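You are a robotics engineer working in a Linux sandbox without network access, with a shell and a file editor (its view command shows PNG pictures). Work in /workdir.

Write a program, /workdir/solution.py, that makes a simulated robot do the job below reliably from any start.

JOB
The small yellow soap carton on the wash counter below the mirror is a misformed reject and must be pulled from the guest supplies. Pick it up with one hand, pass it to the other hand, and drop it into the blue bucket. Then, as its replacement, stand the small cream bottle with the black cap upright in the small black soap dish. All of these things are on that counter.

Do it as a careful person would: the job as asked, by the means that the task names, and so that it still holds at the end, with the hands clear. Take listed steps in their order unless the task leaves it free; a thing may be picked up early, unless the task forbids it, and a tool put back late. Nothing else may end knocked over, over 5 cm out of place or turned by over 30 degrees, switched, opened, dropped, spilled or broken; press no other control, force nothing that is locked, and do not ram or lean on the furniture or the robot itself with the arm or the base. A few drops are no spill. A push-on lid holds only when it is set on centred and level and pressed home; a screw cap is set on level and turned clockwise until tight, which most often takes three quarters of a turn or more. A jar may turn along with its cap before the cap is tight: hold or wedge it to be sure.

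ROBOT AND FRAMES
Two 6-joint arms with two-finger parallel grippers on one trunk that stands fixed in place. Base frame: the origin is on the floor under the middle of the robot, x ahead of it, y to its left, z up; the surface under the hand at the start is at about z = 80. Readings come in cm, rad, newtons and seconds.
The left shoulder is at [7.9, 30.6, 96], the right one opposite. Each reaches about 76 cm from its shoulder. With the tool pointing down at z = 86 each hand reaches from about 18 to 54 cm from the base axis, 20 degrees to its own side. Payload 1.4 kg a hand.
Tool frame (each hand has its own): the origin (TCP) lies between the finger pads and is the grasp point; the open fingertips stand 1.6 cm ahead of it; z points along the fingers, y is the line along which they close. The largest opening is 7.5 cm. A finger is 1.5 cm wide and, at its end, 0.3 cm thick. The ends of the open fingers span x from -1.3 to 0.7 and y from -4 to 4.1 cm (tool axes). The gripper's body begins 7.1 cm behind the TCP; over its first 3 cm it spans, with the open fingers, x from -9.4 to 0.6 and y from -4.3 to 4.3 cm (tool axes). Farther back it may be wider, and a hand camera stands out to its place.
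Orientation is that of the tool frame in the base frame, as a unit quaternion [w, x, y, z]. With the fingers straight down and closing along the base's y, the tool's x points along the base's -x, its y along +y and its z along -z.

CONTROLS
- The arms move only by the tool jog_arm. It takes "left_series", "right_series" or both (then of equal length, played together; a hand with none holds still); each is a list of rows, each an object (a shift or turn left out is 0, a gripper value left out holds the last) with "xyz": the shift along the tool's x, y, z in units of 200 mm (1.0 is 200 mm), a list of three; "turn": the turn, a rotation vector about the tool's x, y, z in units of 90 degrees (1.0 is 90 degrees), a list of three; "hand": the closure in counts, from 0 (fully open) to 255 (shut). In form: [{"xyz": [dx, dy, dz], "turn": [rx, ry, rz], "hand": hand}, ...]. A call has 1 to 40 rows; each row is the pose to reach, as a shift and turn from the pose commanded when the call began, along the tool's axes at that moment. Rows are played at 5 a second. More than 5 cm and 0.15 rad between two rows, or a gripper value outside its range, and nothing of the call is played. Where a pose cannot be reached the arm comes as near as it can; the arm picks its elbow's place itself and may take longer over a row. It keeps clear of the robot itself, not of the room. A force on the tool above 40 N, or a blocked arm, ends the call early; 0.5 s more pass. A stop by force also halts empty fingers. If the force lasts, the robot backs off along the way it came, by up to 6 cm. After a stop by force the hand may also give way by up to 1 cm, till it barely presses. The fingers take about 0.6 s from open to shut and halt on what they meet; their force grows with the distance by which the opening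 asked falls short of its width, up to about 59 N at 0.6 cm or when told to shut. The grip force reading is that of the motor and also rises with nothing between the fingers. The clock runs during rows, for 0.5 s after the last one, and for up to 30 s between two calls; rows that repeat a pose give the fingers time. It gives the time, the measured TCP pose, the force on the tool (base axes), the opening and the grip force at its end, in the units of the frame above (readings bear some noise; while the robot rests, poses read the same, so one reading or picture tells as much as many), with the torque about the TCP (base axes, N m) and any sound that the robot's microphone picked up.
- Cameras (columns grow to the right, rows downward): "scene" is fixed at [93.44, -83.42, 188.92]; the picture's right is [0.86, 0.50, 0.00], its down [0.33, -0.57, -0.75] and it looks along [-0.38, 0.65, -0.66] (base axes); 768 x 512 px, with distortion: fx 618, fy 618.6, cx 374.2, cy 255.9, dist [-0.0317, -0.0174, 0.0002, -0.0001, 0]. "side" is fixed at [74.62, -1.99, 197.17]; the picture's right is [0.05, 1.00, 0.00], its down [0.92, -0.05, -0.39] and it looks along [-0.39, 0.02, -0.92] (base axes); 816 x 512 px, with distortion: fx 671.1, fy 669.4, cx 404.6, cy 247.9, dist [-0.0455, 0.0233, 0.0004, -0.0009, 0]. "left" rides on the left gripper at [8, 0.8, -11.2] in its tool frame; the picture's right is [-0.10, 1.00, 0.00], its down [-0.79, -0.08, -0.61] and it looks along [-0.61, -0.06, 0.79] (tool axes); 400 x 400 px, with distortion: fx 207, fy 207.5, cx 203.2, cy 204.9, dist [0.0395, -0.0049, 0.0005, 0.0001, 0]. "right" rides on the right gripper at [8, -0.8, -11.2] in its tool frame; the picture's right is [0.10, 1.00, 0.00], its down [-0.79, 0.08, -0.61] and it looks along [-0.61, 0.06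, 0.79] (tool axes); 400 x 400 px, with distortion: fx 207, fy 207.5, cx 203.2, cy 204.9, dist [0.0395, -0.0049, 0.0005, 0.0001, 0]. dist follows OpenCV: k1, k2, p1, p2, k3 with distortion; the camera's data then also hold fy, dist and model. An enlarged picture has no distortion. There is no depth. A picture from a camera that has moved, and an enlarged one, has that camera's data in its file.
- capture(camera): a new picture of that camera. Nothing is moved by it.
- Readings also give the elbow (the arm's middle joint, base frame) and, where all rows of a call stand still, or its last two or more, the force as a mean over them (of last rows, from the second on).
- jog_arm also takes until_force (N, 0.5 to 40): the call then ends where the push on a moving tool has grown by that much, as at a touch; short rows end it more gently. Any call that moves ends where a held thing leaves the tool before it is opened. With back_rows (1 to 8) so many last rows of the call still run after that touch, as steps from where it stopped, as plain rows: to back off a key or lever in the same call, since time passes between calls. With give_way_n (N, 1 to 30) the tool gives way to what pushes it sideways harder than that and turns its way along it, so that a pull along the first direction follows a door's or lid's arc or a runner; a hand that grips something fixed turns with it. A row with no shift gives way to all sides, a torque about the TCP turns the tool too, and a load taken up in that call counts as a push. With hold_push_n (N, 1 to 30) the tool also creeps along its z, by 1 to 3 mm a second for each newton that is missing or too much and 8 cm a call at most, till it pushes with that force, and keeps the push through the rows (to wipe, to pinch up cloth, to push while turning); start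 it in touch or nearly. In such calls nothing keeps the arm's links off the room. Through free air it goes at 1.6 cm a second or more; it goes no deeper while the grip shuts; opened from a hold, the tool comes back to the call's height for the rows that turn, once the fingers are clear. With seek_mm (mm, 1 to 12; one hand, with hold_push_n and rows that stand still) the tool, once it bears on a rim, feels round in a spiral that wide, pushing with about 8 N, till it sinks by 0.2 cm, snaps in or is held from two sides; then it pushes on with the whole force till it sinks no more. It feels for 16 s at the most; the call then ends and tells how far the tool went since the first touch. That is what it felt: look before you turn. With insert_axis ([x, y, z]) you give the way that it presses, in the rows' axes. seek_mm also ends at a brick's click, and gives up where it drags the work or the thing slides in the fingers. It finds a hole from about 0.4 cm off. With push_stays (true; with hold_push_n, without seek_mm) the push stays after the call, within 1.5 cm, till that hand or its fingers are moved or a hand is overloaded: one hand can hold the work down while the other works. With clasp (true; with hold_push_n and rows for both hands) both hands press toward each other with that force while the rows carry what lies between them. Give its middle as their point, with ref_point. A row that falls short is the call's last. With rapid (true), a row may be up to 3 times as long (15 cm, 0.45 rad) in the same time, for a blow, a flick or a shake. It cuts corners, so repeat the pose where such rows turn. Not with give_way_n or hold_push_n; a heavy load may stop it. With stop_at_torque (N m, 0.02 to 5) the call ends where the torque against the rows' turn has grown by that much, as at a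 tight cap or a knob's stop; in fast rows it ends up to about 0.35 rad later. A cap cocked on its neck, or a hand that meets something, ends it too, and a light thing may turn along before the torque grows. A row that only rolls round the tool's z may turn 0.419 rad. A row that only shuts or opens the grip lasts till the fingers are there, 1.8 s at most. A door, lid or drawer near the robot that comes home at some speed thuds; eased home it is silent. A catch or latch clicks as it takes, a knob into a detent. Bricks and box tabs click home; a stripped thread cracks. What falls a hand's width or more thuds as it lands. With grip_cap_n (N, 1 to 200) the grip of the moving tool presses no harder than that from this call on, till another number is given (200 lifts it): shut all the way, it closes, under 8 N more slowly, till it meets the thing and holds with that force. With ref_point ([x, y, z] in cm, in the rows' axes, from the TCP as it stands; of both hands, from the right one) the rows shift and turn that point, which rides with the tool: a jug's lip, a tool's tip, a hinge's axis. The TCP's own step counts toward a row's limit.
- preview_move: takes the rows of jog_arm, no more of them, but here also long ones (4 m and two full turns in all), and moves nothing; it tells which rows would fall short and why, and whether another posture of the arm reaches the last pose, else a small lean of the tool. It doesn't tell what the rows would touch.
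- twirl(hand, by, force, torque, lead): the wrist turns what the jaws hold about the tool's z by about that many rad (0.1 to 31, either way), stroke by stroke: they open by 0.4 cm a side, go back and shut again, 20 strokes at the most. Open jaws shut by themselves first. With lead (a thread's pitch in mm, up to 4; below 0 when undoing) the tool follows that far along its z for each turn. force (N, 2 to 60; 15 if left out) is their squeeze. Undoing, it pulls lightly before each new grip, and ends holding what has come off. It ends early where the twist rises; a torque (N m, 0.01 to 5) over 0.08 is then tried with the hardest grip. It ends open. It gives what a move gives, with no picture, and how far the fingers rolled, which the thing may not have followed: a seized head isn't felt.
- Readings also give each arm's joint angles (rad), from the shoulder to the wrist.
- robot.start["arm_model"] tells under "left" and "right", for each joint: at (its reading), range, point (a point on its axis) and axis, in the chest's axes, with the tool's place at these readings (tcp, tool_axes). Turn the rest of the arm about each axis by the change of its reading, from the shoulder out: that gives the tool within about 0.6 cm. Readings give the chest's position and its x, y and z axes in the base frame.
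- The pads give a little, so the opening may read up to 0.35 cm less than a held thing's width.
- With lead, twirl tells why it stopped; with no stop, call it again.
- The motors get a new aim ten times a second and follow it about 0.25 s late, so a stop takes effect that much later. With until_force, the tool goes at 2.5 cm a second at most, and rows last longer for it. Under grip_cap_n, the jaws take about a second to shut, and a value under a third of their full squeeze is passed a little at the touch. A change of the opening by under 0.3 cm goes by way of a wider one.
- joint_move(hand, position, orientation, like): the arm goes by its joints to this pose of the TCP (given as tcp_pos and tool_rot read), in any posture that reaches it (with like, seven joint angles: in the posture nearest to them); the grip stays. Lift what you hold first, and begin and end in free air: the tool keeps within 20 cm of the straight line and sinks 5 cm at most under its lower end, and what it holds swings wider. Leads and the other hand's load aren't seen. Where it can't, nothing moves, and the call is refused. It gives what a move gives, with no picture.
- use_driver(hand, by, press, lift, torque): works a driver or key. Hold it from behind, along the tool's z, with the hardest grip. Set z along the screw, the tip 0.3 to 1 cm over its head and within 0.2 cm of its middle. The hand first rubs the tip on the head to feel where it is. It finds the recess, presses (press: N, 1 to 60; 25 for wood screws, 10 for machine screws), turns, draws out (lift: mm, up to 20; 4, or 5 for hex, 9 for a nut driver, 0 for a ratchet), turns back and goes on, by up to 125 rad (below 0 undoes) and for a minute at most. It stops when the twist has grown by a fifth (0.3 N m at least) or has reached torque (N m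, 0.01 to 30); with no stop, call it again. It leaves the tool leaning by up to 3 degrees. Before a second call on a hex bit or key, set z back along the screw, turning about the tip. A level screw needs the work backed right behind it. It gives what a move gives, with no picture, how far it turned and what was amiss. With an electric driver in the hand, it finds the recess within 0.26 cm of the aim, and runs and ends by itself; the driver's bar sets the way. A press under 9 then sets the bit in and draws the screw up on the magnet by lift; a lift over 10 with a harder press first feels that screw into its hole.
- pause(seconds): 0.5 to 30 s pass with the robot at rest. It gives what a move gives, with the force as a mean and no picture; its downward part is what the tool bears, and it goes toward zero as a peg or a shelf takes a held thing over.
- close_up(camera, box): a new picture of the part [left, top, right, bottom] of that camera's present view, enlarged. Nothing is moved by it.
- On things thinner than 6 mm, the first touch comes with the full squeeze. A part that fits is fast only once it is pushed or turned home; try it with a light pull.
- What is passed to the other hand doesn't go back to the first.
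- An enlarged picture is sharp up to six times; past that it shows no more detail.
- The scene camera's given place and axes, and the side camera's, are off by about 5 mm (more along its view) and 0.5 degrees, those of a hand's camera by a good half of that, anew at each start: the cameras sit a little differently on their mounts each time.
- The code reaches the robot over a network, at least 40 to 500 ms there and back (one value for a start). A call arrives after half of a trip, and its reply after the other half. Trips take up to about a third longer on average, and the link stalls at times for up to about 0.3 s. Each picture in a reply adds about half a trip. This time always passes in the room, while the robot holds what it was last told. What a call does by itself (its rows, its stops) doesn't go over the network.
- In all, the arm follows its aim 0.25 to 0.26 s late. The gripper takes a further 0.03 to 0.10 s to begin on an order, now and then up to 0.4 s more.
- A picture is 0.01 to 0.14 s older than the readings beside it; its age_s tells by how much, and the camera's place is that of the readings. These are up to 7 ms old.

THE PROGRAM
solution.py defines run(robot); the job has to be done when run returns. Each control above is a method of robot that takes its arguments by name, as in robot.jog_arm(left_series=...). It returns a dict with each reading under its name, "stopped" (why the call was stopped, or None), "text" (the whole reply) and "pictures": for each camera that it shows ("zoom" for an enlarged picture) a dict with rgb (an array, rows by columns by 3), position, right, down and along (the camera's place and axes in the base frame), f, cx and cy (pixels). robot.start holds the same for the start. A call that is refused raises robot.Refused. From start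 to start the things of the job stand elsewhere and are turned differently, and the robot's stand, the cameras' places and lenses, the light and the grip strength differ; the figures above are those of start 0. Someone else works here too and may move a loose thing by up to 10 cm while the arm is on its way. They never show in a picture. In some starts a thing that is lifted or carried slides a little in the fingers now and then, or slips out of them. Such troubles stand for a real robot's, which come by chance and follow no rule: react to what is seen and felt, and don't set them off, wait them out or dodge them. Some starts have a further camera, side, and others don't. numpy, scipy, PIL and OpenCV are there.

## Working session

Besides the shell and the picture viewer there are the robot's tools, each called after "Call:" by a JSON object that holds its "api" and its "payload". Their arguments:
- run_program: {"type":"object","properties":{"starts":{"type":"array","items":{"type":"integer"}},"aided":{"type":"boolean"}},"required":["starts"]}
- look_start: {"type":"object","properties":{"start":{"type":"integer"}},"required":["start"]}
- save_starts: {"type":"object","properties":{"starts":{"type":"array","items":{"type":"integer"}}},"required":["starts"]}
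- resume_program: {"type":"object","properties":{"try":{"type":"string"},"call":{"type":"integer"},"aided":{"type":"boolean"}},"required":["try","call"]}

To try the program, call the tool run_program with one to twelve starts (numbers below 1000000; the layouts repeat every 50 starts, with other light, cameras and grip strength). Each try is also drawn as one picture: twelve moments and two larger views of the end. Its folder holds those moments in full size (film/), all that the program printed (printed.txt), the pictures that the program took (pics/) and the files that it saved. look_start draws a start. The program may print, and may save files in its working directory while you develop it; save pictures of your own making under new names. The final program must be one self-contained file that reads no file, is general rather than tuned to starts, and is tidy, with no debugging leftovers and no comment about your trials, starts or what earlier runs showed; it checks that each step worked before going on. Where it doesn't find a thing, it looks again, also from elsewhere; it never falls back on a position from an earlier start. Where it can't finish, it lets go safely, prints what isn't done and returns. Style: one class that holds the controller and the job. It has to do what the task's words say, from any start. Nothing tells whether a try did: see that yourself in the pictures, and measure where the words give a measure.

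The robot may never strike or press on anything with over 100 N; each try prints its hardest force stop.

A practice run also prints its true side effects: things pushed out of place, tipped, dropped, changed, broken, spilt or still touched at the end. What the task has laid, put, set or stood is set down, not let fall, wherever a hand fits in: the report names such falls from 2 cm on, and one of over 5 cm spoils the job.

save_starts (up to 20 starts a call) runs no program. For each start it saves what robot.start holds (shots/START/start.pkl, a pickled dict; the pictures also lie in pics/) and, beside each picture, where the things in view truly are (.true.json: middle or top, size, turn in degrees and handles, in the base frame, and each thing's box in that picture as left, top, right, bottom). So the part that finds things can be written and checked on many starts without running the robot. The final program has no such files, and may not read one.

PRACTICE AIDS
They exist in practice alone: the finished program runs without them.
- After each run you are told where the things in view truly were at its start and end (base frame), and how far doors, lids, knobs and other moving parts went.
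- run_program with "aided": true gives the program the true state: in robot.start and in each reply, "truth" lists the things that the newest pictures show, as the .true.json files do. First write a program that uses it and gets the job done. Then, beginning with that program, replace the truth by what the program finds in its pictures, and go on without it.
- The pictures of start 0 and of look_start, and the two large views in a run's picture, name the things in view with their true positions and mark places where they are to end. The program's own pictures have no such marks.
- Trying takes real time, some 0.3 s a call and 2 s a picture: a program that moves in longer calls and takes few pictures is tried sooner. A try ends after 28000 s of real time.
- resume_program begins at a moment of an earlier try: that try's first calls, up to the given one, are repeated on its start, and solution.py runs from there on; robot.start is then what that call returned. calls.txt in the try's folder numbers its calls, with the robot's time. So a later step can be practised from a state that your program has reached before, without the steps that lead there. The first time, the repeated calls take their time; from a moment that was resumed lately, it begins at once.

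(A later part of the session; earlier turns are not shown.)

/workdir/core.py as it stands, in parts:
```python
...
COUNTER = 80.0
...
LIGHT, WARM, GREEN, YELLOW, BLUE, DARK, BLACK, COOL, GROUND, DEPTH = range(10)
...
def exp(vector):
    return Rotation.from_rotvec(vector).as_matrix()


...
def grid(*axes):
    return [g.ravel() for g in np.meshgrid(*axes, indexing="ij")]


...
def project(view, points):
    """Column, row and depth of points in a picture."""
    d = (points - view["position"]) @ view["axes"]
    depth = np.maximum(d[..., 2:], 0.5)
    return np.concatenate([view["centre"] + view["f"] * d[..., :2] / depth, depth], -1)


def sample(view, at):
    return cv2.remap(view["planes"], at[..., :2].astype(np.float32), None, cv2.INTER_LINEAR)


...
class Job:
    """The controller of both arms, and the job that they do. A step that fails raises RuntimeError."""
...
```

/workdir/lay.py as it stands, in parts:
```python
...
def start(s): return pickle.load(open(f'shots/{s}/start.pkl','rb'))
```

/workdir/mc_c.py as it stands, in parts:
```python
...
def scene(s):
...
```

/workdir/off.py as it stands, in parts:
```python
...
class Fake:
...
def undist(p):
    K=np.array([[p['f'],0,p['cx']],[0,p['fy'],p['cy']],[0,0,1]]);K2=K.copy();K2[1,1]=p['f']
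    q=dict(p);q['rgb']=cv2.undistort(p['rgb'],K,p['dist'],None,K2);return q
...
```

View /workdir/v/m1.png

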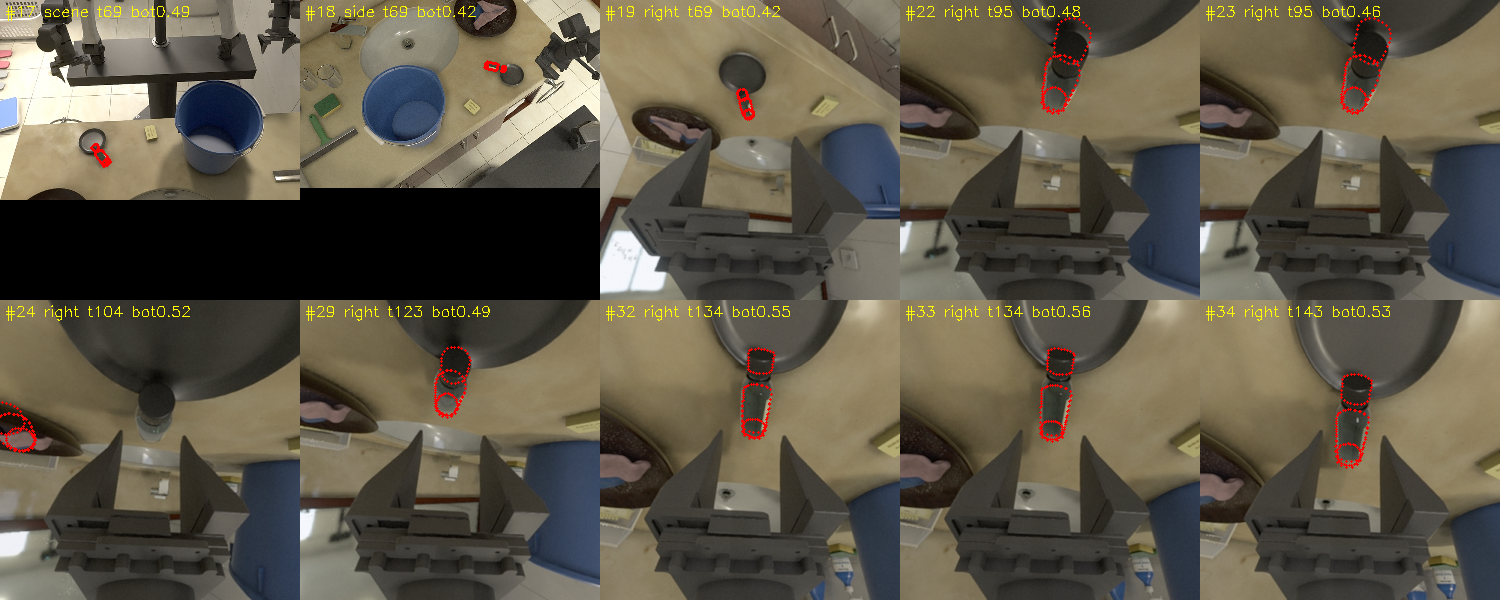

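```bash
cd /workdir; f(){ grep -v -E "bucket|scene dish|side dish|travel left|  gap|close_in|  move|open " runs/$1/trace.txt | awk -v a=$2 -v b=$3 '$1>=a && $1<=b' | sed -E "s/array\(//g; s/\), 'z',/ z/; s/ +/ /g; s/\[ /[/g; s/swing.*//" | cut -c1-110; }; f 010_start10 55 330; echo; grep -n '!!' runs/010_start14/trace.txt | cut -c1-80
```

```text
 55.1 TOPPLED
 58.8 find bottle
 58.8 travel right ([32., -32., 106.] z [0.41, 0.15, -0.9 ]))
 65.1 detect #17 scene bottle 0.47 [55.75 -17.4 81.55] err [-0.55 -0.3 -0.05] 
 65.1 detect #18 side bottle 0.54 [55.33 -14.84 84.65] err [-0.97 2.26 3.05] 
 65.1 detect #19 right bottle 0.39 [57.94 -16.51 80.71] err [1.64 0.59 -0.89] 
 65.1 pick right bottle
 65.1 travel right ([50.06, -21.13, 86.65] z [0.43, 0.52, -0.74]))
 88.9 detect #22 right bottle 0.32 [56.85 -15.69 81.2 ] err [0.55 1.41 -0.4 ] 
 95.0 travel right ([56.69, -15.44, 87.97] z [0.54, -0.44, -0.72]))
 102.2 detect #25 right bottle 0.50 [55.9 -16.7 82.08] err [-0.4 0.4 0.48] 
 102.2 detect #26 right bottle 0.49 [55.77 -16.72 82.17] err [-0.53 0.38 0.57] 
 112.2 detect #27 right bottle 0.59 [55.76 -16.9 82.09] err [-0.54 0.2 0.49] 
 116.7 detect #28 right bottle 0.55 [55.67 -16.85 81.94] err [-0.63 0.25 0.34] 
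 121.1 detect #29 right bottle 0.54 [55.63 -16.56 81.94] err [-0.67 0.54 0.34] 
 121.1 grasp right bottle ([55.62, -16.57, 81.94] z [-0.57, 0.82, -0.01])) 3.1
 127.1 inspect right
 127.1 fit #30 right bottle 0.43 [55.39 -16.97 86.89] err [-0.51 0.43 0.39] 
 127.1 fit #30 right bottle 0.54 [56.1 -17.43 86.16] err [0.2 -0.03 -0.34] 
 127.1 fit #30 right bottle 0.67 [56.35 -17.37 85.57] err [0.45 0.03 -0.93] 
 127.1 grip [0.85 0.29 2.09] [170. -1. 44.] true [-0.1 -0.18 1.32] tilt 90
 127.1 set_down right
 127.1 travel right ([48.84, -10.35, 89.08] z [-0.06, 0.49, -0.87])) 
 138.5 inspect right
 138.5 fit #31 right bottle 0.50 [49.12 -8.59 88.18] err [0.12 1.71 -0.32] 
 138.5 fit #31 right bottle 0.47 [49.11 -8.73 88.71] err [0.11 1.57 0.21] 
 138.5 fit #31 right bottle 0.67 [49.15 -8.59 89.8 ] err [0.15 1.71 1.3 ] 
 138.5 grip [1.53 0.13 0.62] [169. -2. 35.] true [-0.47 0.15 1.01] tilt 19
 138.5 release right ([48.88, -10.24, 84.63] z [-0.12, 0.4 , -0.91])) ([49.03, -8.59, 84.65]), 'z', [0., 0., 1
 148.1 find bottle
 148.1 detect #32 scene bottle 0.46 [50.15 -7.58 81.55] err [-0.15 -0.98 -0.05] 
 148.1 detect #33 side bottle 0.40 [52.71 -4.63 84.65] err [2.41 1.97 3.05] 
 148.1 pick right bottle
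 153.9 travel right ([50.25, -7.3 , 88.4 ] z [0.18, 0.56, -0.81]))
 165.6 detect #36 right bottle 0.37 [50.52 -5.65 81.62] err [0.22 0.95 0.02] 
 165.6 travel right ([50.62, -5.37, 88.44] z [0.21, 0.61, -0.77]))
 177.3 detect #39 right bottle 0.37 [50.6 -5.65 81.67] err [0.3 0.95 0.07] 
 177.3 detect #40 right bottle 0.38 [50.62 -5.65 81.66] err [0.32 0.95 0.06] 
 188.3 detect #41 right bottle 0.34 [50.44 -6.1 81.9 ] err [0.14 0.5 0.3 ] 
 195.5 detect #42 right bottle 0.34 [50.52 -6.35 82. ] err [0.22 0.25 0.4 ] 
 203.1 detect #43 right bottle 0.35 [50.42 -6.39 81.83] err [0.12 0.21 0.23] 
 203.1 grasp right bottle ([50.41, -6.39, 81.83] z [0.33, 0.94, -0.01])) 3.1
 213.2 inspect right
 213.2 fit #44 right bottle 0.38 [50.07 -6.62 87.24] err [0.07 0.08 0.44] 
 213.2 fit #44 right bottle 0.37 [50.06 -6.66 87.27] err [0.06 0.04 0.47] 
 213.2 fit #44 right bottle 0.43 [49.95 -6.98 85.97] err [-0.05 -0.28 -0.83] 
 213.2 grip [0.42 0.04 -0.07] [0. -49. 0.] true [0.78 0.07 0.21] tilt 91
 213.2 set_down right
 213.2 travel right ([49.14, -41.65, 84.77] z [0.17, 0.63, -0.76])) 
 225.1 inspect right
 225.1 fit #45 right bottle 0.36 [49.16 -41.78 84.87] err [-0.14 -0.18 0.27] 
 225.1 fit #45 right bottle 0.36 [49.16 -41.77 84.88] err [-0.14 -0.17 0.28] 
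 225.1 fit #45 right bottle 0.50 [49.29 -42.08 83.3 ] err [-0.01 -0.48 -1.3 ] 
 225.1 grip [1.92 -0.13 0.4 ] [2. -26. 1.] true [0.4 -0.01 0.29] tilt 88
 225.1 release right ([48.97, -41.51, 83.45] z [0.19, 0.88, -0.44])) ([49.01, -42. , 81.55]), 'z', [0.25, 0.97
 230.2 reply None None 7.5 3.04
 234.2 reply None None 7.5 7.47
 234.2 find bottle
 234.2 detect #46 scene bottle 0.53 [49.4 -41.38 81.55] err [-0.2 -0.38 -0.05] 
 234.2 detect #47 side bottle 0.39 [50.68 -38.8 84.65] err [1.08 2.2 3.05] 
 234.2 pick right bottle
 238.5 travel right ([49.09, -41.71, 88.42] z [-0.13, -0.51, -0.85]))
 247.3 detect #50 right bottle 0.52 [49.47 -40.62 80.99] err [-0.13 0.38 -0.61] 
 247.3 detect #51 right bottle 0.51 [49.52 -40.62 80.92] err [-0.08 0.38 -0.68] 
 252.1 detect #52 right bottle 0.48 [49.51 -40.62 80.99] err [-0.09 0.38 -0.61] 
 263.7 detect #53 right bottle 0.40 [49.47 -40.59 81.44] err [-0.13 0.41 -0.16] 
 263.7 grasp right bottle ([49.47, -40.59, 81.44] z [0.21, 0.98, 0.01])) 3.1
 274.2 inspect right
 274.2 fit #54 right bottle 0.48 [48.91 -40.68 85.67] err [-0.19 0.12 -0.13] 
 274.2 fit #54 right bottle 0.47 [48.91 -40.68 85.63] err [-0.19 0.12 -0.17] 
 274.2 fit #54 right bottle 0.50 [48.9 -40.68 85.7 ] err [-0.2 0.12 -0.1 ] 
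 274.2 grip [0.23 0.11 0.64] [-0. -119. 1.] true [0.35 -0.1 0.57] tilt 89
 274.2 stand_bottle
 274.2 travel right ([63.84, -36.04, 88.66] z [0.52, 0.7 , -0.49]))
 288.5 detect #55 right dish 0.57 [63.96 -35.27 81.12] err [-0.04 0.03 0.32] 
 288.5 inspect right
 288.5 fit #56 right bottle 0.49 [63.94 -35.85 88.56] err [0.14 0.15 0.56] 
 288.5 fit #56 right bottle 0.46 [63.78 -36.01 88.49] err [-0.02 -0.01 0.49] 
 288.5 fit #56 right bottle 0.48 [63.77 -36.03 88.5 ] err [-0.03 -0.03 0.5 ] 
 288.5 grip [0.29 0.04 0.53] [-1. -118. 1.] true [0.88 0.07 0.63] tilt 2
 288.5 detect #57 right dish 0.55 [63.94 -35.03 81.05] err [-0.06 0.27 0.25] 
 298.8 inspect right
 298.8 fit #58 right bottle 0.48 [64.1 -35. 87.22] err [0. 0.3 0.72] 
 298.8 fit #58 right bottle 0.49 [64.11 -35. 87.23] err [0.01 0.3 0.73] 
 298.8 fit #58 right bottle 0.49 [64.06 -35.08 87.23] err [-0.04 0.22 0.73] 
 298.8 grip [0.23 0.12 0.51] [-0. -117. 1.] true [0.99 -0.02 0.63] tilt 3
 298.8 detect #59 right dish 0.57 [63.93 -35.15 81.18] err [-0.07 0.15 0.38] 
 298.8 release right ([63.86, -35.53, 85.97] z [0.54, 0.71, -0.45])) ([63.93, -35.15, 85.53]), 'z', [0., 0., 1
 308.4 detect #60 right bottle 0.50 [74.35 -44.53 82.46] err [9.95 -9.63 -2.54] 
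 308.4 detect #61 right dish 0.67 [63.79 -35.61 81.16] err [-0.21 -0.31 0.36] 
 308.4 !! the bottle does not stand in the dish
 308.4 find bottle
 308.4 detect #62 scene bottle 0.35 [66.73 -34.27 81.55] err [2.33 0.63 -3.45] 
 308.4 detect #63 side bottle 0.21 [65.2 -31.55 84.65] err [0.8 3.35 -0.35] 
 308.4 pick right bottle
 318.9 !! the right hand cannot get at the bottle
 318.9 find bottle
 318.9 travel right ([32., -32., 106.] z [0.41, 0.15, -0.9 ]))
 324.4 detect #64 scene bottle 0.35 [66.78 -34.36 81.55] err [2.38 0.54 -3.45] 
 324.4 detect #65 side bottle 0.31 [72.42 32.47 84.65] err [8.02 67.37 -0.35] 
 324.4 detect #66 right bottle 0.43 [63.87 -34.46 85.5 ] err [-0.53 0.44 0.5 ] 
 324.4 pick right bottle

99: 115.0 !! the thing has moved
134: 154.4 !! the thing has moved
177: 229.3 !! the thing has moved
263: 348.7 !! the thing has moved
300: 432.5 !! the thing has moved
494: 727.5 !! the bottle does not stand in the dish
506: 741.0 !! the right hand cannot get at the bottle
523: 775.8 !! the right hand does not see the bottle where it was
568: 858.3 !! the right arm has no smooth way
591: 897.0 !! the right hand cannot get at the bottle
610: 943.6 !! the right hand cannot get at the bottle
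621: 957.0 !! the right hand cannot get at the bottle
```

```bash
cd /workdir; cat > t_edge.py <<'E'
from mc_c import *
def edge(j,cam,pic):
    view=j.view(cam,pic,'bucket')
    x=np.arange(26.0,56.0,0.5);X,Y=grid(x,np.arange(-46.0,0.0,2.0))
    at=project(view,np.c_[X,Y,0*X+COUNTER]);s=sample(view,at.reshape(len(x),-1,3));seen=s[...,DEPTH]>at[:,2].reshape(len(x),-1)
    out=[]
    for c in (s[...,GROUND],np.exp(-np.square(np.linalg.norm(s[...,:3]*[2,10,10],axis=-1)))):
        prof=(c*seen).sum(1)/(seen.sum(1)+1e-6)
        rise=np.convolve(prof,np.r_[np.ones(8),-np.ones(8)]/8,'valid');out+=[x[rise.argmax()+8]-.25,rise.max()]
    return out
for s in range(20):
    j=scene(s);k=Job(Fake(start(s)));print(s,j.edge,[np.array(edge(k,c,undist(k.cameras[c])))-[j.edge,0,j.edge,0] for c in k.fixed])
E
python t_edge.py
```

```text
0 35.0 [array([0.25, 0.95, 0.75, 0.69]), array([1.25, 0.97, 1.75, 0.82])]
1 40.0 [array([-0.25,  0.61,  0.75,  0.64]), array([-1.25,  0.7 ,  0.75,  0.81])]
2 40.0 [array([1.25, 0.94, 1.75, 0.51]), array([1.25, 0.93, 1.25, 0.88])]
3 40.0 [array([1.75, 0.94, 2.75, 0.56]), array([0.75, 0.95, 0.75, 0.91])]
4 40.0 [array([1.25, 0.69, 1.75, 0.72]), array([0.75, 0.92, 1.25, 0.7 ])]
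5 40.0 [array([1.75, 0.88, 2.25, 0.64]), array([-0.75,  0.75,  1.75,  0.79])]
6 40.0 [array([-0.25,  0.77,  0.25,  0.61]), array([0.75, 0.98, 0.75, 0.9 ])]
7 35.0 [array([-0.75,  0.76,  0.25,  0.65]), array([2.25, 0.95, 2.75, 0.85])]
8 40.0 [array([1.75, 0.76, 2.25, 0.6 ]), array([1.75, 0.72, 2.25, 0.58])]
9 45.0 [array([0.75, 0.9 , 1.25, 0.68]), array([1.25, 0.97, 1.25, 0.65])]
10 45.0 [array([0.25, 0.72, 0.75, 0.68]), array([1.25, 0.84, 1.75, 0.64])]
11 40.0 [array([0.25, 0.94, 0.75, 0.71]), array([0.25, 0.9 , 0.75, 0.83])]
12 35.0 [array([0.75, 0.92, 0.75, 0.55]), array([0.75, 0.96, 1.25, 0.58])]
13 35.0 [array([0.25, 0.91, 0.25, 0.64]), array([-1.25,  0.67,  0.75,  0.69])]
14 40.0 [array([1.25, 0.95, 1.25, 0.72]), array([0.75, 0.94, 1.25, 0.7 ])]
15 40.0 [array([1.25, 0.85, 1.75, 0.7 ]), array([-1.25,  0.57,  1.25,  0.75])]
16 35.0 [array([1.25, 0.86, 1.25, 0.57]), array([1.25, 0.96, 1.75, 0.83])]
17 40.0 [array([0.75, 0.93, 1.25, 0.51]), array([0.25, 0.68, 1.75, 0.82])]
18 45.0 [array([0.25, 0.91, 0.75, 0.81]), array([-0.75,  0.66,  1.75,  0.8 ])]
19 40.0 [array([2.25, 0.76, 2.75, 0.43]), array([0.25, 0.6 , 0.75, 0.52])]
```

```bash
cd /workdir && wc -l core.py dev.py mock.py && cat mk.sh && sed -n 1,420p core.py
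```

```text
 1088 core.py
  106 dev.py
   52 mock.py
 1246 total
#!/bin/bash
# ./mk.sh dev [opts] | final
if [ "$1" = final ]; then cp core.py solution.py; else cat core.py dev.py | sed "s/^OPTS = dict()/OPTS = dict($2)/" > solution.py; fi
python -c "import solution"
"""Hand the reject soap carton over into the bucket, then stand the bottle in the soap dish.

Lengths are in cm and angles in rad. A pose is a pair (position, rotation matrix) in the base frame.
"""
import cv2
import numpy as np
from scipy.spatial.transform import Rotation

COUNTER = 80.0
WORK_AREA = np.array([[34.0, -50.0], [78.0, 38.0]])
CLEAR_AREA = np.array([[49.0, -42.0], [58.0, -2.0]])   # between the counter's edge and the basin
UP = np.array([0.0, 0.0, 1.0])
SIGN = {"left": 1.0, "right": -1.0}
OTHER = {"left": "right", "right": "left"}

# The arm: yaw, shoulder, elbow, wrist pitch, wrist yaw, roll.
LIMITS = np.array([[-2.5, 2.5], [-1.53, 2.05], [-9.0, 3.05], [-1.53, 1.53], [-1.53, 1.53], [-2.05, 2.05]])
UPPER_ARM, FOREARM, FOREARM_BEND, WRIST_LINK = 26.4, 25.23, 0.2403, 7.4
WRIST_TO_TCP = np.array([4.4, 0.0, 16.62])
PLAY = np.array([0.003, 0.009, 0.005, 0.007, 0.004, 0.006])   # by how much friction holds each joint back
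OPEN = 7.5
GRIP_FORCE = 25.0
TAKING_GAP = 4.6
PARK = {"left": ([24.0, 42.0, 106.0], 0.0, 0.45), "right": ([32.0, -32.0, 106.0], 0.35, 0.45)}
MEETING = np.array([51.0, -11.0, 89.0])   # low over a part of the counter that both hands reach
LOOKOUTS = [([42.0, -18.0, 104.0], 0.6, 0.45), ([28.0, -45.0, 104.0], 0.2, 0.45), ([50.0, -28.0, 104.0], 1.2, 0.5)]

# The things, each about its own middle.
CARTON = np.array([6.0, 4.2, 1.7])
DRUMS = {"bottle": (1.55, 1.55, 4.65), "dish": (5.4, 5.4, 0.8), "bucket": (10.3, 15.0, 13.3)}
DISH_FLOOR = 0.5

# Planes of a prepared picture.
LIGHT, WARM, GREEN, YELLOW, BLUE, DARK, BLACK, COOL, GROUND, DEPTH = range(10)


def turn(axis, angle):
    """Rotation matrices about a named axis."""
    angle = np.asarray(angle, float)
    i = "xyz".index(axis)
    j, k = (i + 1) % 3, (i + 2) % 3
    R = np.zeros(angle.shape + (3, 3))
    R[..., i, i] = 1.0
    R[..., j, j] = R[..., k, k] = np.cos(angle)
    R[..., k, j] = np.sin(angle)
    R[..., j, k] = -R[..., k, j]
    return R


def exp(vector):
    return Rotation.from_rotvec(vector).as_matrix()


def log(R):
    return Rotation.from_matrix(R).as_rotvec()


def back(R):
    return np.swapaxes(R, -1, -2)


def rotate(R, v):
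    return (R @ np.asarray(v, float)[..., None])[..., 0]


def compose(a, b):
    return a[0] + rotate(a[1], b[0]), a[1] @ b[1]


def invert(a):
    return -rotate(back(a[1]), a[0]), back(a[1])


def shifted(pose, by):
    return pose[0] + by, pose[1]


def apart(a, b):
    """The distance and the angle between two poses."""
    return np.linalg.norm(a[0] - b[0]), np.linalg.norm(log(a[1].T @ b[1]))


def grid(*axes):
    return [g.ravel() for g in np.meshgrid(*axes, indexing="ij")]


def ramp(x, low, high):
    return np.clip((x - low) / (high - low), 0.0, 1.0)


def eased(count):
    """Steps from 0 to 1 that begin and end gently."""
    t = np.linspace(0.0, 1.0, count)
    return t * t * (3 - 2 * t)


def tool_frame(heading, pitch, roll=0.0):
    """The tool leaning by pitch from straight down toward a heading."""
    return turn("z", heading) @ turn("y", np.pi - np.asarray(pitch)) @ turn("z", roll)


def bearing(v):
    return np.arctan2(v[..., 1], v[..., 0])


def standing(name, pose):
    return (name == "bottle") & (pose[1][..., 2, 2] > 0.7)


def way_off(tool, behind):
    """The way from a grip into free air: backward from a standing bottle, else upward."""
    ahead = turn("z", bearing(tool[1][..., 2]))[..., 0]
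    return np.where(np.asarray(behind)[..., None], 2.5 * UP - 8.0 * ahead, 6.5 * UP)


def shoulder(side):
    return np.array([6.0, 30.0 * SIGN[side], 96.0])


def forward(side, q):
    """The tool pose at joint angles q, and the shoulder, elbow and wrist on the way to it."""
    yaw = turn("z", q[..., 0])
    link = yaw @ turn("y", q[..., 1:4].sum(-1))
    root = shoulder(side) + 2.0 * yaw[..., 0]
    elbow = root + UPPER_ARM * (yaw @ turn("y", q[..., 1]))[..., 2]
    wrist = elbow + FOREARM * (yaw @ turn("y", q[..., 1] + q[..., 2] - FOREARM_BEND))[..., 2]
    R = link @ turn("x", q[..., 4]) @ turn("z", q[..., 5])
    return (wrist + WRIST_LINK * link[..., 2] + R @ WRIST_TO_TCP, R), (root, elbow, wrist, link)


def inverse(side, pose):
    """Joint angles for tool poses; they lie outside the limits where a pose is out of reach."""
    w = pose[0] - pose[1] @ WRIST_TO_TCP - shoulder(side)
    yaw = bearing(w)
    M = turn("z", -yaw) @ pose[1]
    pitch = np.arctan2(M[..., 0, 2], M[..., 2, 2]) % (2 * np.pi)
    r = np.hypot(w[..., 0], w[..., 1]) - 2.0 - WRIST_LINK * np.sin(pitch)
    z = w[..., 2] - WRIST_LINK * np.cos(pitch)
    cosine = (r * r + z * z - UPPER_ARM ** 2 - FOREARM ** 2) / (2 * UPPER_ARM * FOREARM)
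    bend = np.arccos(np.clip(cosine, -1, 1))
    lift = np.arctan2(r, z) - np.arctan2(FOREARM * np.sin(bend), UPPER_ARM + FOREARM * np.cos(bend))
    elbow = bend + FOREARM_BEND - np.sqrt(2 * np.maximum(cosine - 1, 0.0))
    wrist = -np.arcsin(np.clip(M[..., 1, 2], -1, 1)), np.arctan2(M[..., 1, 0], M[..., 1, 1])
    return np.stack([yaw, lift, elbow, pitch - lift - elbow, *wrist], -1)


def slack(q):
    """How far an arm is from its joints' limits and from full stretch, as a length."""
    bend = q[..., 2] - FOREARM_BEND
    return np.minimum(30.0 * np.minimum(q - LIMITS[:, 0], LIMITS[:, 1] - q).min(-1) - 1.2, 13.0 * bend * np.abs(bend) - 0.6)


def hand_balls(gap):
    """Balls (x, y, z, radius) that fill the gripper and its camera, in the tool frame."""
    balls = []
    for z, r, rear, count in ((1.3, 0.3, -0.8, 3), (0.7, 0.36, -1.3, 3), (0.0, 0.45, -1.9, 3), (-0.8, 0.58, -2.6, 3),
                              (-1.9, 0.75, -3.5, 3), (-3.4, 1.05, -4.9, 3), (-5.6, 1.55, -9.7, 5)):
        balls += [(x, s * (gap / 2 + r - 0.1), z, r) for x in np.linspace(0.6 - r, rear + r, count) for s in (-1, 1)]
    balls += [(x, y, -8.0, 1.8) for x in (-1.0, -4.4, -7.8) for y in (-2.8, 0.0, 2.8)]
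    balls += [(-4.4, 0.0, z, 3.3) for z in (-10.5, -13.5, -16.6)] + [(-8.2, 0.0, -10.0, 1.9)]
    balls += [(x, 0.0, -12.0, 1.1) for x in (0.0, 2.0, 4.0, 6.0)] + [(8.6, 0.0, -12.0, 2.0)]
    return np.array(balls)


def arm_balls(side, q, hand):
    """Middles and radii of balls that fill an arm whose hand is made of the given balls."""
    (p, R), (root, elbow, wrist, link) = forward(side, q)
    head = np.array([[-5.6, 0.0, 7.4], [-2.5, 0.0, 3.0], [0.0, 0.0, 0.0]])
    parts = [p[..., None, :] + hand[:, :3] @ back(R), wrist[..., None, :] + head @ back(link)]
    for a, b, steps in ((wrist, elbow, (0.2, 0.4, 0.6, 0.8, 1.0)), (elbow, root, (0.25, 0.5))):
        parts.append(a[..., None, :] + np.array(steps)[:, None] * (b - a)[..., None, :])
    return np.concatenate(parts, -2), np.r_[hand[:, 3], 4.0, 3.8, 4.2, [4.6] * 5, 4.2, 4.2]


def thing_balls(name, pose):
    """Balls that fill the carton or the bottle."""
    if name == "carton":
        local = np.array([[x, y, 0.0, 1.0] for x in (-2.2, -0.7, 0.7, 2.2) for y in (-1.3, 0.0, 1.3)])
    else:
        local = np.array([[0.0, 0.0, z, 1.7] for z in np.linspace(-3.3, 3.3, 7)])
    return np.c_[pose[0] + local[:, :3] @ pose[1].T, local[:, 3]]


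def between(a, b):
    """The least gap between two sets of balls, each given as middles and radii."""
    square = np.square(a[0]).sum(-1)[..., None] + np.square(b[0]).sum(-1)[..., None, :] - 2.0 * a[0] @ back(b[0])
    return (np.sqrt(np.maximum(square, 0.0)) - a[1][:, None] - b[1]).min((-1, -2))


def outside(excess):
    return np.linalg.norm(np.maximum(excess, 0.0), axis=-1) + np.minimum(excess.max(-1), 0.0)


def distance(points, name, pose):
    """Signed distance of points from a thing."""
    local = (points - pose[0]) @ pose[1]
    if name == "carton":
        return outside(np.abs(local) - CARTON / 2)
    foot, top, half = DRUMS[name]
    radius = foot + (top - foot) * ramp(local[..., 2], -half, half)
    return outside(np.stack([np.hypot(local[..., 0], local[..., 1]) - radius, np.abs(local[..., 2]) - half], -1))


def drum(foot, top, z0, z1, n=20):
    a = np.arange(n) * 2 * np.pi / n
    return np.concatenate([np.c_[r * np.cos(a), r * np.sin(a), np.full(n, z)] for r, z in ((foot, z0), (top, z1))])


def finger_tip(sign):
    y = OPEN / 2
    return np.array([[x, sign * (y + t), z] for z, front, rear, thick in ((1.12, 0.47, -0.58, 0.3), (-1.98, 0.52, -3.23, 1.2))
                     for x in (front, rear) for t in (0.0, thick)])


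# Convex parts of each thing: corners, the plane that is higher inside than outside (None: any edge), and weight.
PARTS = {
    "carton": [(np.array(grid(*[(-0.5, 0.5)] * 3)).T * CARTON, YELLOW, 1.0)],
    "dish": [(drum(4.5, 5.35, -0.8, 0.7, 32), DARK, 0.55), (drum(5.35, 5.35, 0.55, 0.75, 32), None, 0.45)],
    "bucket": [(drum(9.3, 13.4, -13.3, 13.1, 32), BLUE, 1.0)],
    "bottle": [(drum(1.17, 1.17, 3.2, 4.62), BLACK, 0.48), (drum(1.55, 1.55, -3.52, 1.03), None, 0.27),
               (drum(1.5, 1.55, -4.55, 1.03), None, 0.17), (drum(1.35, 1.35, -4.4, -3.55), COOL, 0.08)],
    "bottle from above": [(drum(1.4, 1.2, 1.0, 4.65), DARK, 0.6), (drum(1.48, 1.48, -4.55, 1.1), None, 0.3),
                          (drum(1.4, 1.4, -4.5, -3.5), COOL, 0.1)],
    "fingers": [(finger_tip(1), None, 0.5), (finger_tip(-1), None, 0.5)],
}
BAND = {"carton": 0.55, "bottle": 0.45, "dish": 0.6, "bucket": 1.5, "fingers": 0.25}
FOOTPRINT = {"carton": 5.0, "bottle": 3.5, "dish": 7.0}
SURE = {"carton": 0.4, "bottle": 0.3, "dish": 0.35, "bucket": 0.35, "fingers": 0.3}
PLAIN = {"carton": 0.75, "bottle": 0.5, "dish": 0.6, "bucket": 0.7}


def project(view, points):
    """Column, row and depth of points in a picture."""
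    d = (points - view["position"]) @ view["axes"]
    depth = np.maximum(d[..., 2:], 0.5)
    return np.concatenate([view["centre"] + view["f"] * d[..., :2] / depth, depth], -1)


def sample(view, at):
    return cv2.remap(view["planes"], at[..., :2].astype(np.float32), None, cv2.INTER_LINEAR)


def outline(corners, count, directions):
    """Evenly spaced points on the hull of projected corners, and the outward normals there."""
    a = np.arange(directions) * 2 * np.pi / directions
    farthest = (corners[..., :2] @ np.array([np.cos(a), np.sin(a)])).argmax(1)
    hull = np.take_along_axis(corners, farthest[..., None], 1)
    edge = np.roll(hull, -1, 1) - hull
    length = np.linalg.norm(edge[..., :2], axis=-1) + 1e-6
    end = length.cumsum(1)
    at = end[:, -1:] * (np.arange(count) + 0.5) / count
    i = np.arange(len(corners))[:, None], (end[:, None, :] < at[..., None]).sum(-1)
    along = edge[i] / length[i][..., None]
    return hull[i] + along * (at - end[i] + length[i])[..., None], along[..., [1, 0, 2]] * [1, -1, 0]


def parts(view, name, R):
    """The parts by which a thing that is turned so is known in a picture."""
    steep = name == "bottle" and R[2, 2] > 0.7 and view["position"][2] > COUNTER + 22.0
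    return PARTS["bottle from above" if steep else name]


def match(view, name, poses, band, fine=True):
    """How well a picture shows a thing's outline at each of the poses, from 0 to 1."""
    total = 0.0
    for corners, plane, weight in parts(view, name, poses[1][0]):
        at, normal = outline(project(view, poses[0][:, None] + corners @ back(poses[1])), *((48, 64) if fine else (20, 16)))
        step = normal * np.maximum(band * view["f"] / at[..., 2:], 1.2)
        inner, outer = sample(view, at - step), sample(view, at + step)
        seen = np.minimum(inner[..., DEPTH], outer[..., DEPTH]) > at[..., 2] * (name != "fingers")
        if plane is None:
            rise = np.linalg.norm((inner - outer)[..., :3] * (3.0, 7.0, 12.0), axis=-1) ** 2
            rise = rise / (1.0 + rise)
        else:
            rise = inner[..., plane] - outer[..., plane]
        rise, half = rise * seen, seen.shape[1] // 2
        paired = np.minimum(rise, np.roll(rise, half, 1)).sum(1) / ((seen & np.roll(seen, half, 1)).sum(1) + 1.0)
        share = seen.mean(1) / (0.7 * seen.mean(1) + 0.3)
        total = total + weight * share * (0.5 * rise.sum(1) / (seen.sum(1) + 1.0) + 0.5 * paired)
    return total


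def grounded(view, name, places):
    """How surely there is counter around each of the places, from 0 to 1."""
    if name not in FOOTPRINT:
        return np.ones(len(places))
    ring = drum(FOOTPRINT[name], FOOTPRINT[name] + 1.5, COUNTER, COUNTER, 10)
    at = project(view, places[:, None] * [1, 1, 0] + ring)
    around = sample(view, at)
    seen = around[..., DEPTH] > at[..., 2]
    return ramp((around[..., GROUND] * seen).sum(1) / (seen.sum(1) + 1.0), 0.15, 0.5)


def colours(rgb):
    """Lightness, warmth and greenness, on a scale on which shade changes only the first."""
    r, g, b = np.moveaxis(np.log(cv2.GaussianBlur(rgb.astype(np.float32), (0, 0), 0.9) + 10.0), -1, 0)
    return np.dstack([(r + g + b) / 3, r - b, g - 0.7 * r - 0.3 * b])


def counter_tone(view, colour):
    """The counter's own colour in a picture, and whether enough of the counter is in view to tell."""
    v, u = grid(np.arange(0, colour.shape[0], 6), np.arange(0, colour.shape[1], 6))
    rays = np.c_[(np.c_[u, v] - view["centre"]) / view["f"], np.ones(len(u))] @ view["axes"].T
    hits = view["position"] + rays * ((COUNTER - view["position"][2]) / np.minimum(rays[:, 2:], -1e-6))
    on_counter = (np.abs(hits[:, 0] - 60.0) < 18.0) & (np.abs(hits[:, 1]) < 52.0)
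    enough = on_counter.sum() > 300
    samples = colour[v, u][on_counter | ~enough]
    samples = samples[samples[:, LIGHT] >= np.percentile(samples[:, LIGHT], 25)]
    return np.median(samples[samples[:, WARM] >= np.percentile(samples[:, WARM], 50)], 0), enough


def cues(colour):
    """The planes by which the things are told from the counter, from colours relative to the counter's."""
    light, warm, green = np.moveaxis(colour, -1, 0)
    blue = ramp(-warm, 0.5, 0.75)
    not_red = ramp(green, -0.1, -0.05)
    yellow = ramp(green, 0.02, 0.07) * ramp(warm, -0.35, -0.2) * ramp(light, -1.1, -0.8)
    dark = ramp(-light - 2.0 * warm, 0.4, 1.2) * (1.0 - blue) * not_red
    black = ramp(-light, 0.45, 1.35) * (1.0 - blue)
    cool = ramp(2.0 * green - warm, 0.08, 0.35) * (1.0 - blue) * ramp(-light, -0.2, 0.1)
    ground = ramp(warm, -0.28, -0.14) * ramp(light, -1.0, -0.7) * not_red
    return [light, warm, green, yellow, blue, dark, black, cool, ground]


def rests(name):
    """Heights and orientations in which a thing may rest on the counter: the usual ones, then those after a fall."""
    if name == "carton":
        sides = [(2, np.eye(3))], [(1, turn("x", np.pi / 2)), (0, turn("y", np.pi / 2))]
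        return [[(COUNTER + CARTON[k] / 2, turn("z", a) @ R) for k, R in some for a in np.arange(8) * np.pi / 8] for some in sides]
    upright = [(COUNTER + DRUMS[name][2], np.eye(3))]
    lying = [(COUNTER + DRUMS[name][0], turn("z", a) @ turn("y", np.pi / 2)) for a in np.arange(20) * np.pi / 10]
    return [upright, lying] if name == "bottle" else [upright]


def scan(view, name, area, stands, heights):
    """The few poses on the counter at which a thing's outline matches best."""
    step = 1.3 * BAND[name]
    x, y, z, k = grid(*(np.arange(low, high, step) for low, high in area.T), heights, np.arange(len(stands)))
    P = np.c_[x, y, z + np.array([height for height, _ in stands])[k]]
    R = np.array([R for _, R in stands])[k]
    corners, plane, _ = parts(view, name, R[0])[0]
    likely = np.pad(cv2.dilate(view["planes"][..., plane], np.ones((9, 9))) > 0.3, 1)
    u, v = np.clip(project(view, P + R @ corners.mean(0))[:, :2] + 1, 0, np.array(likely.shape[::-1]) - 1).astype(int).T
    P, R = P[likely[v, u]], R[likely[v, u]]
    score = np.zeros(len(P))
    for i in range(0, len(P), 5000):
        part = slice(i, i + 5000)
        score[part] = match(view, name, (P[part], R[part]), BAND[name], False) * grounded(view, name, P[part])
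    found = []
    while len(found) < 3 and len(P) and score.max() > 0.08:
        i = score.argmax()
        found.append((P[i], R[i]))
        score[np.linalg.norm(P[:, :2] - P[i, :2], axis=1) < 7 * BAND[name]] = 0.0
    return found


def nearest_twin(pose, model):
    """Of the poses in which the carton looks the same, the one nearest to the model."""
    twins = [pose[1] * signs for signs in ((1, 1, 1), (1, -1, -1), (-1, 1, -1), (-1, -1, 1))]
    return pose[0], max(twins, key=lambda R: np.trace(R.T @ model[1]))


class Job:
    """The controller of both arms, and the job that they do. A step that fails raises RuntimeError."""

    def __init__(self, robot):
        self.robot = robot
        self.rng = np.random.default_rng(0)
        self.cameras = robot.start["pictures"]
        self.fixed = [camera for camera in self.cameras if camera not in SIGN]
        self.pose, self.gap = {}, {}
        self.mount = {side: np.zeros(3) for side in SIGN}   # where each hand camera truly sits, from its given place
        self.tone = {}                                      # by camera: the counter's colour
        self.things = {}                                    # poses of the things on the counter
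        self.held = {}                                      # by hand: a thing's name and its pose in the tool frame
        self.width = {}                                     # by hand: the opening at which it holds that thing
        self.lost = {}                                      # by thing not seen since: where it was last
        self.drag = {side: np.zeros(6) for side in SIGN}    # by how much each joint's command leads it
        self.way_out = {}                                   # by hand: the place to back off to from close work
        self.heard = ""
        self.ready = self.passed = self.discarded = self.placed = False
        self.read(robot.start)

    def read(self, reply):
        for side in SIGN:
            w, x, y, z = reply[side + "_tool_rot"]
            self.pose[side] = np.array(reply[side + "_tcp_pos"]), Rotation.from_quat([x, y, z, w]).as_matrix()
            self.gap[side] = reply[side + "_gripper_width"]
        self.heard += str(reply.get("heard", ""))

    # ---- seeing ----

    def lens(self, camera, picture):
        position = np.array(picture["position"])
        if camera in SIGN:
            position = position + self.pose[camera][1] @ self.mount[camera]
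        return {"camera": camera, "position": position, "f": picture["f"], "centre": np.array([picture["cx"], picture["cy"]]),
                "axes": np.array([picture["right"], picture["down"], picture["along"]]).T}

    def picture(self, camera):
        """An undistorted picture: a hand camera's whole view, or the work area from a fixed camera."""
        height, width = self.cameras[camera]["rgb"].shape[:2]
        box = [0, 0, width, height]
        if camera in self.fixed:
            corners = np.array(grid(WORK_AREA[:, 0], WORK_AREA[:, 1], (COUNTER, COUNTER + 15.0))).T
            at = project(self.lens(camera, self.cameras[camera]), corners)
            box = np.clip(np.r_[at.min(0)[:2], at.max(0)[:2]], 0, [width, height] * 2).astype(int).tolist()
        return self.robot.close_up(camera=camera, box=box)["pictures"]["zoom"]

    def view(self, camera, picture, sought):
        """A picture prepared for matching, with the depth of whatever may hide the thing sought."""
        view = self.lens(camera, picture)
        colour = colours(picture["rgb"])
        tone, enough = counter_tone(view, colour)
        if camera not in self.tone or enough and tone[WARM] > self.tone[camera][WARM] - 0.08:
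            self.tone[camera] = tone
        planes = cues(colour - self.tone[camera])
        if camera in SIGN:
            planes[YELLOW] = cv2.morphologyEx(planes[YELLOW], cv2.MORPH_CLOSE, np.ones((15, 5)))
        balls = []
```

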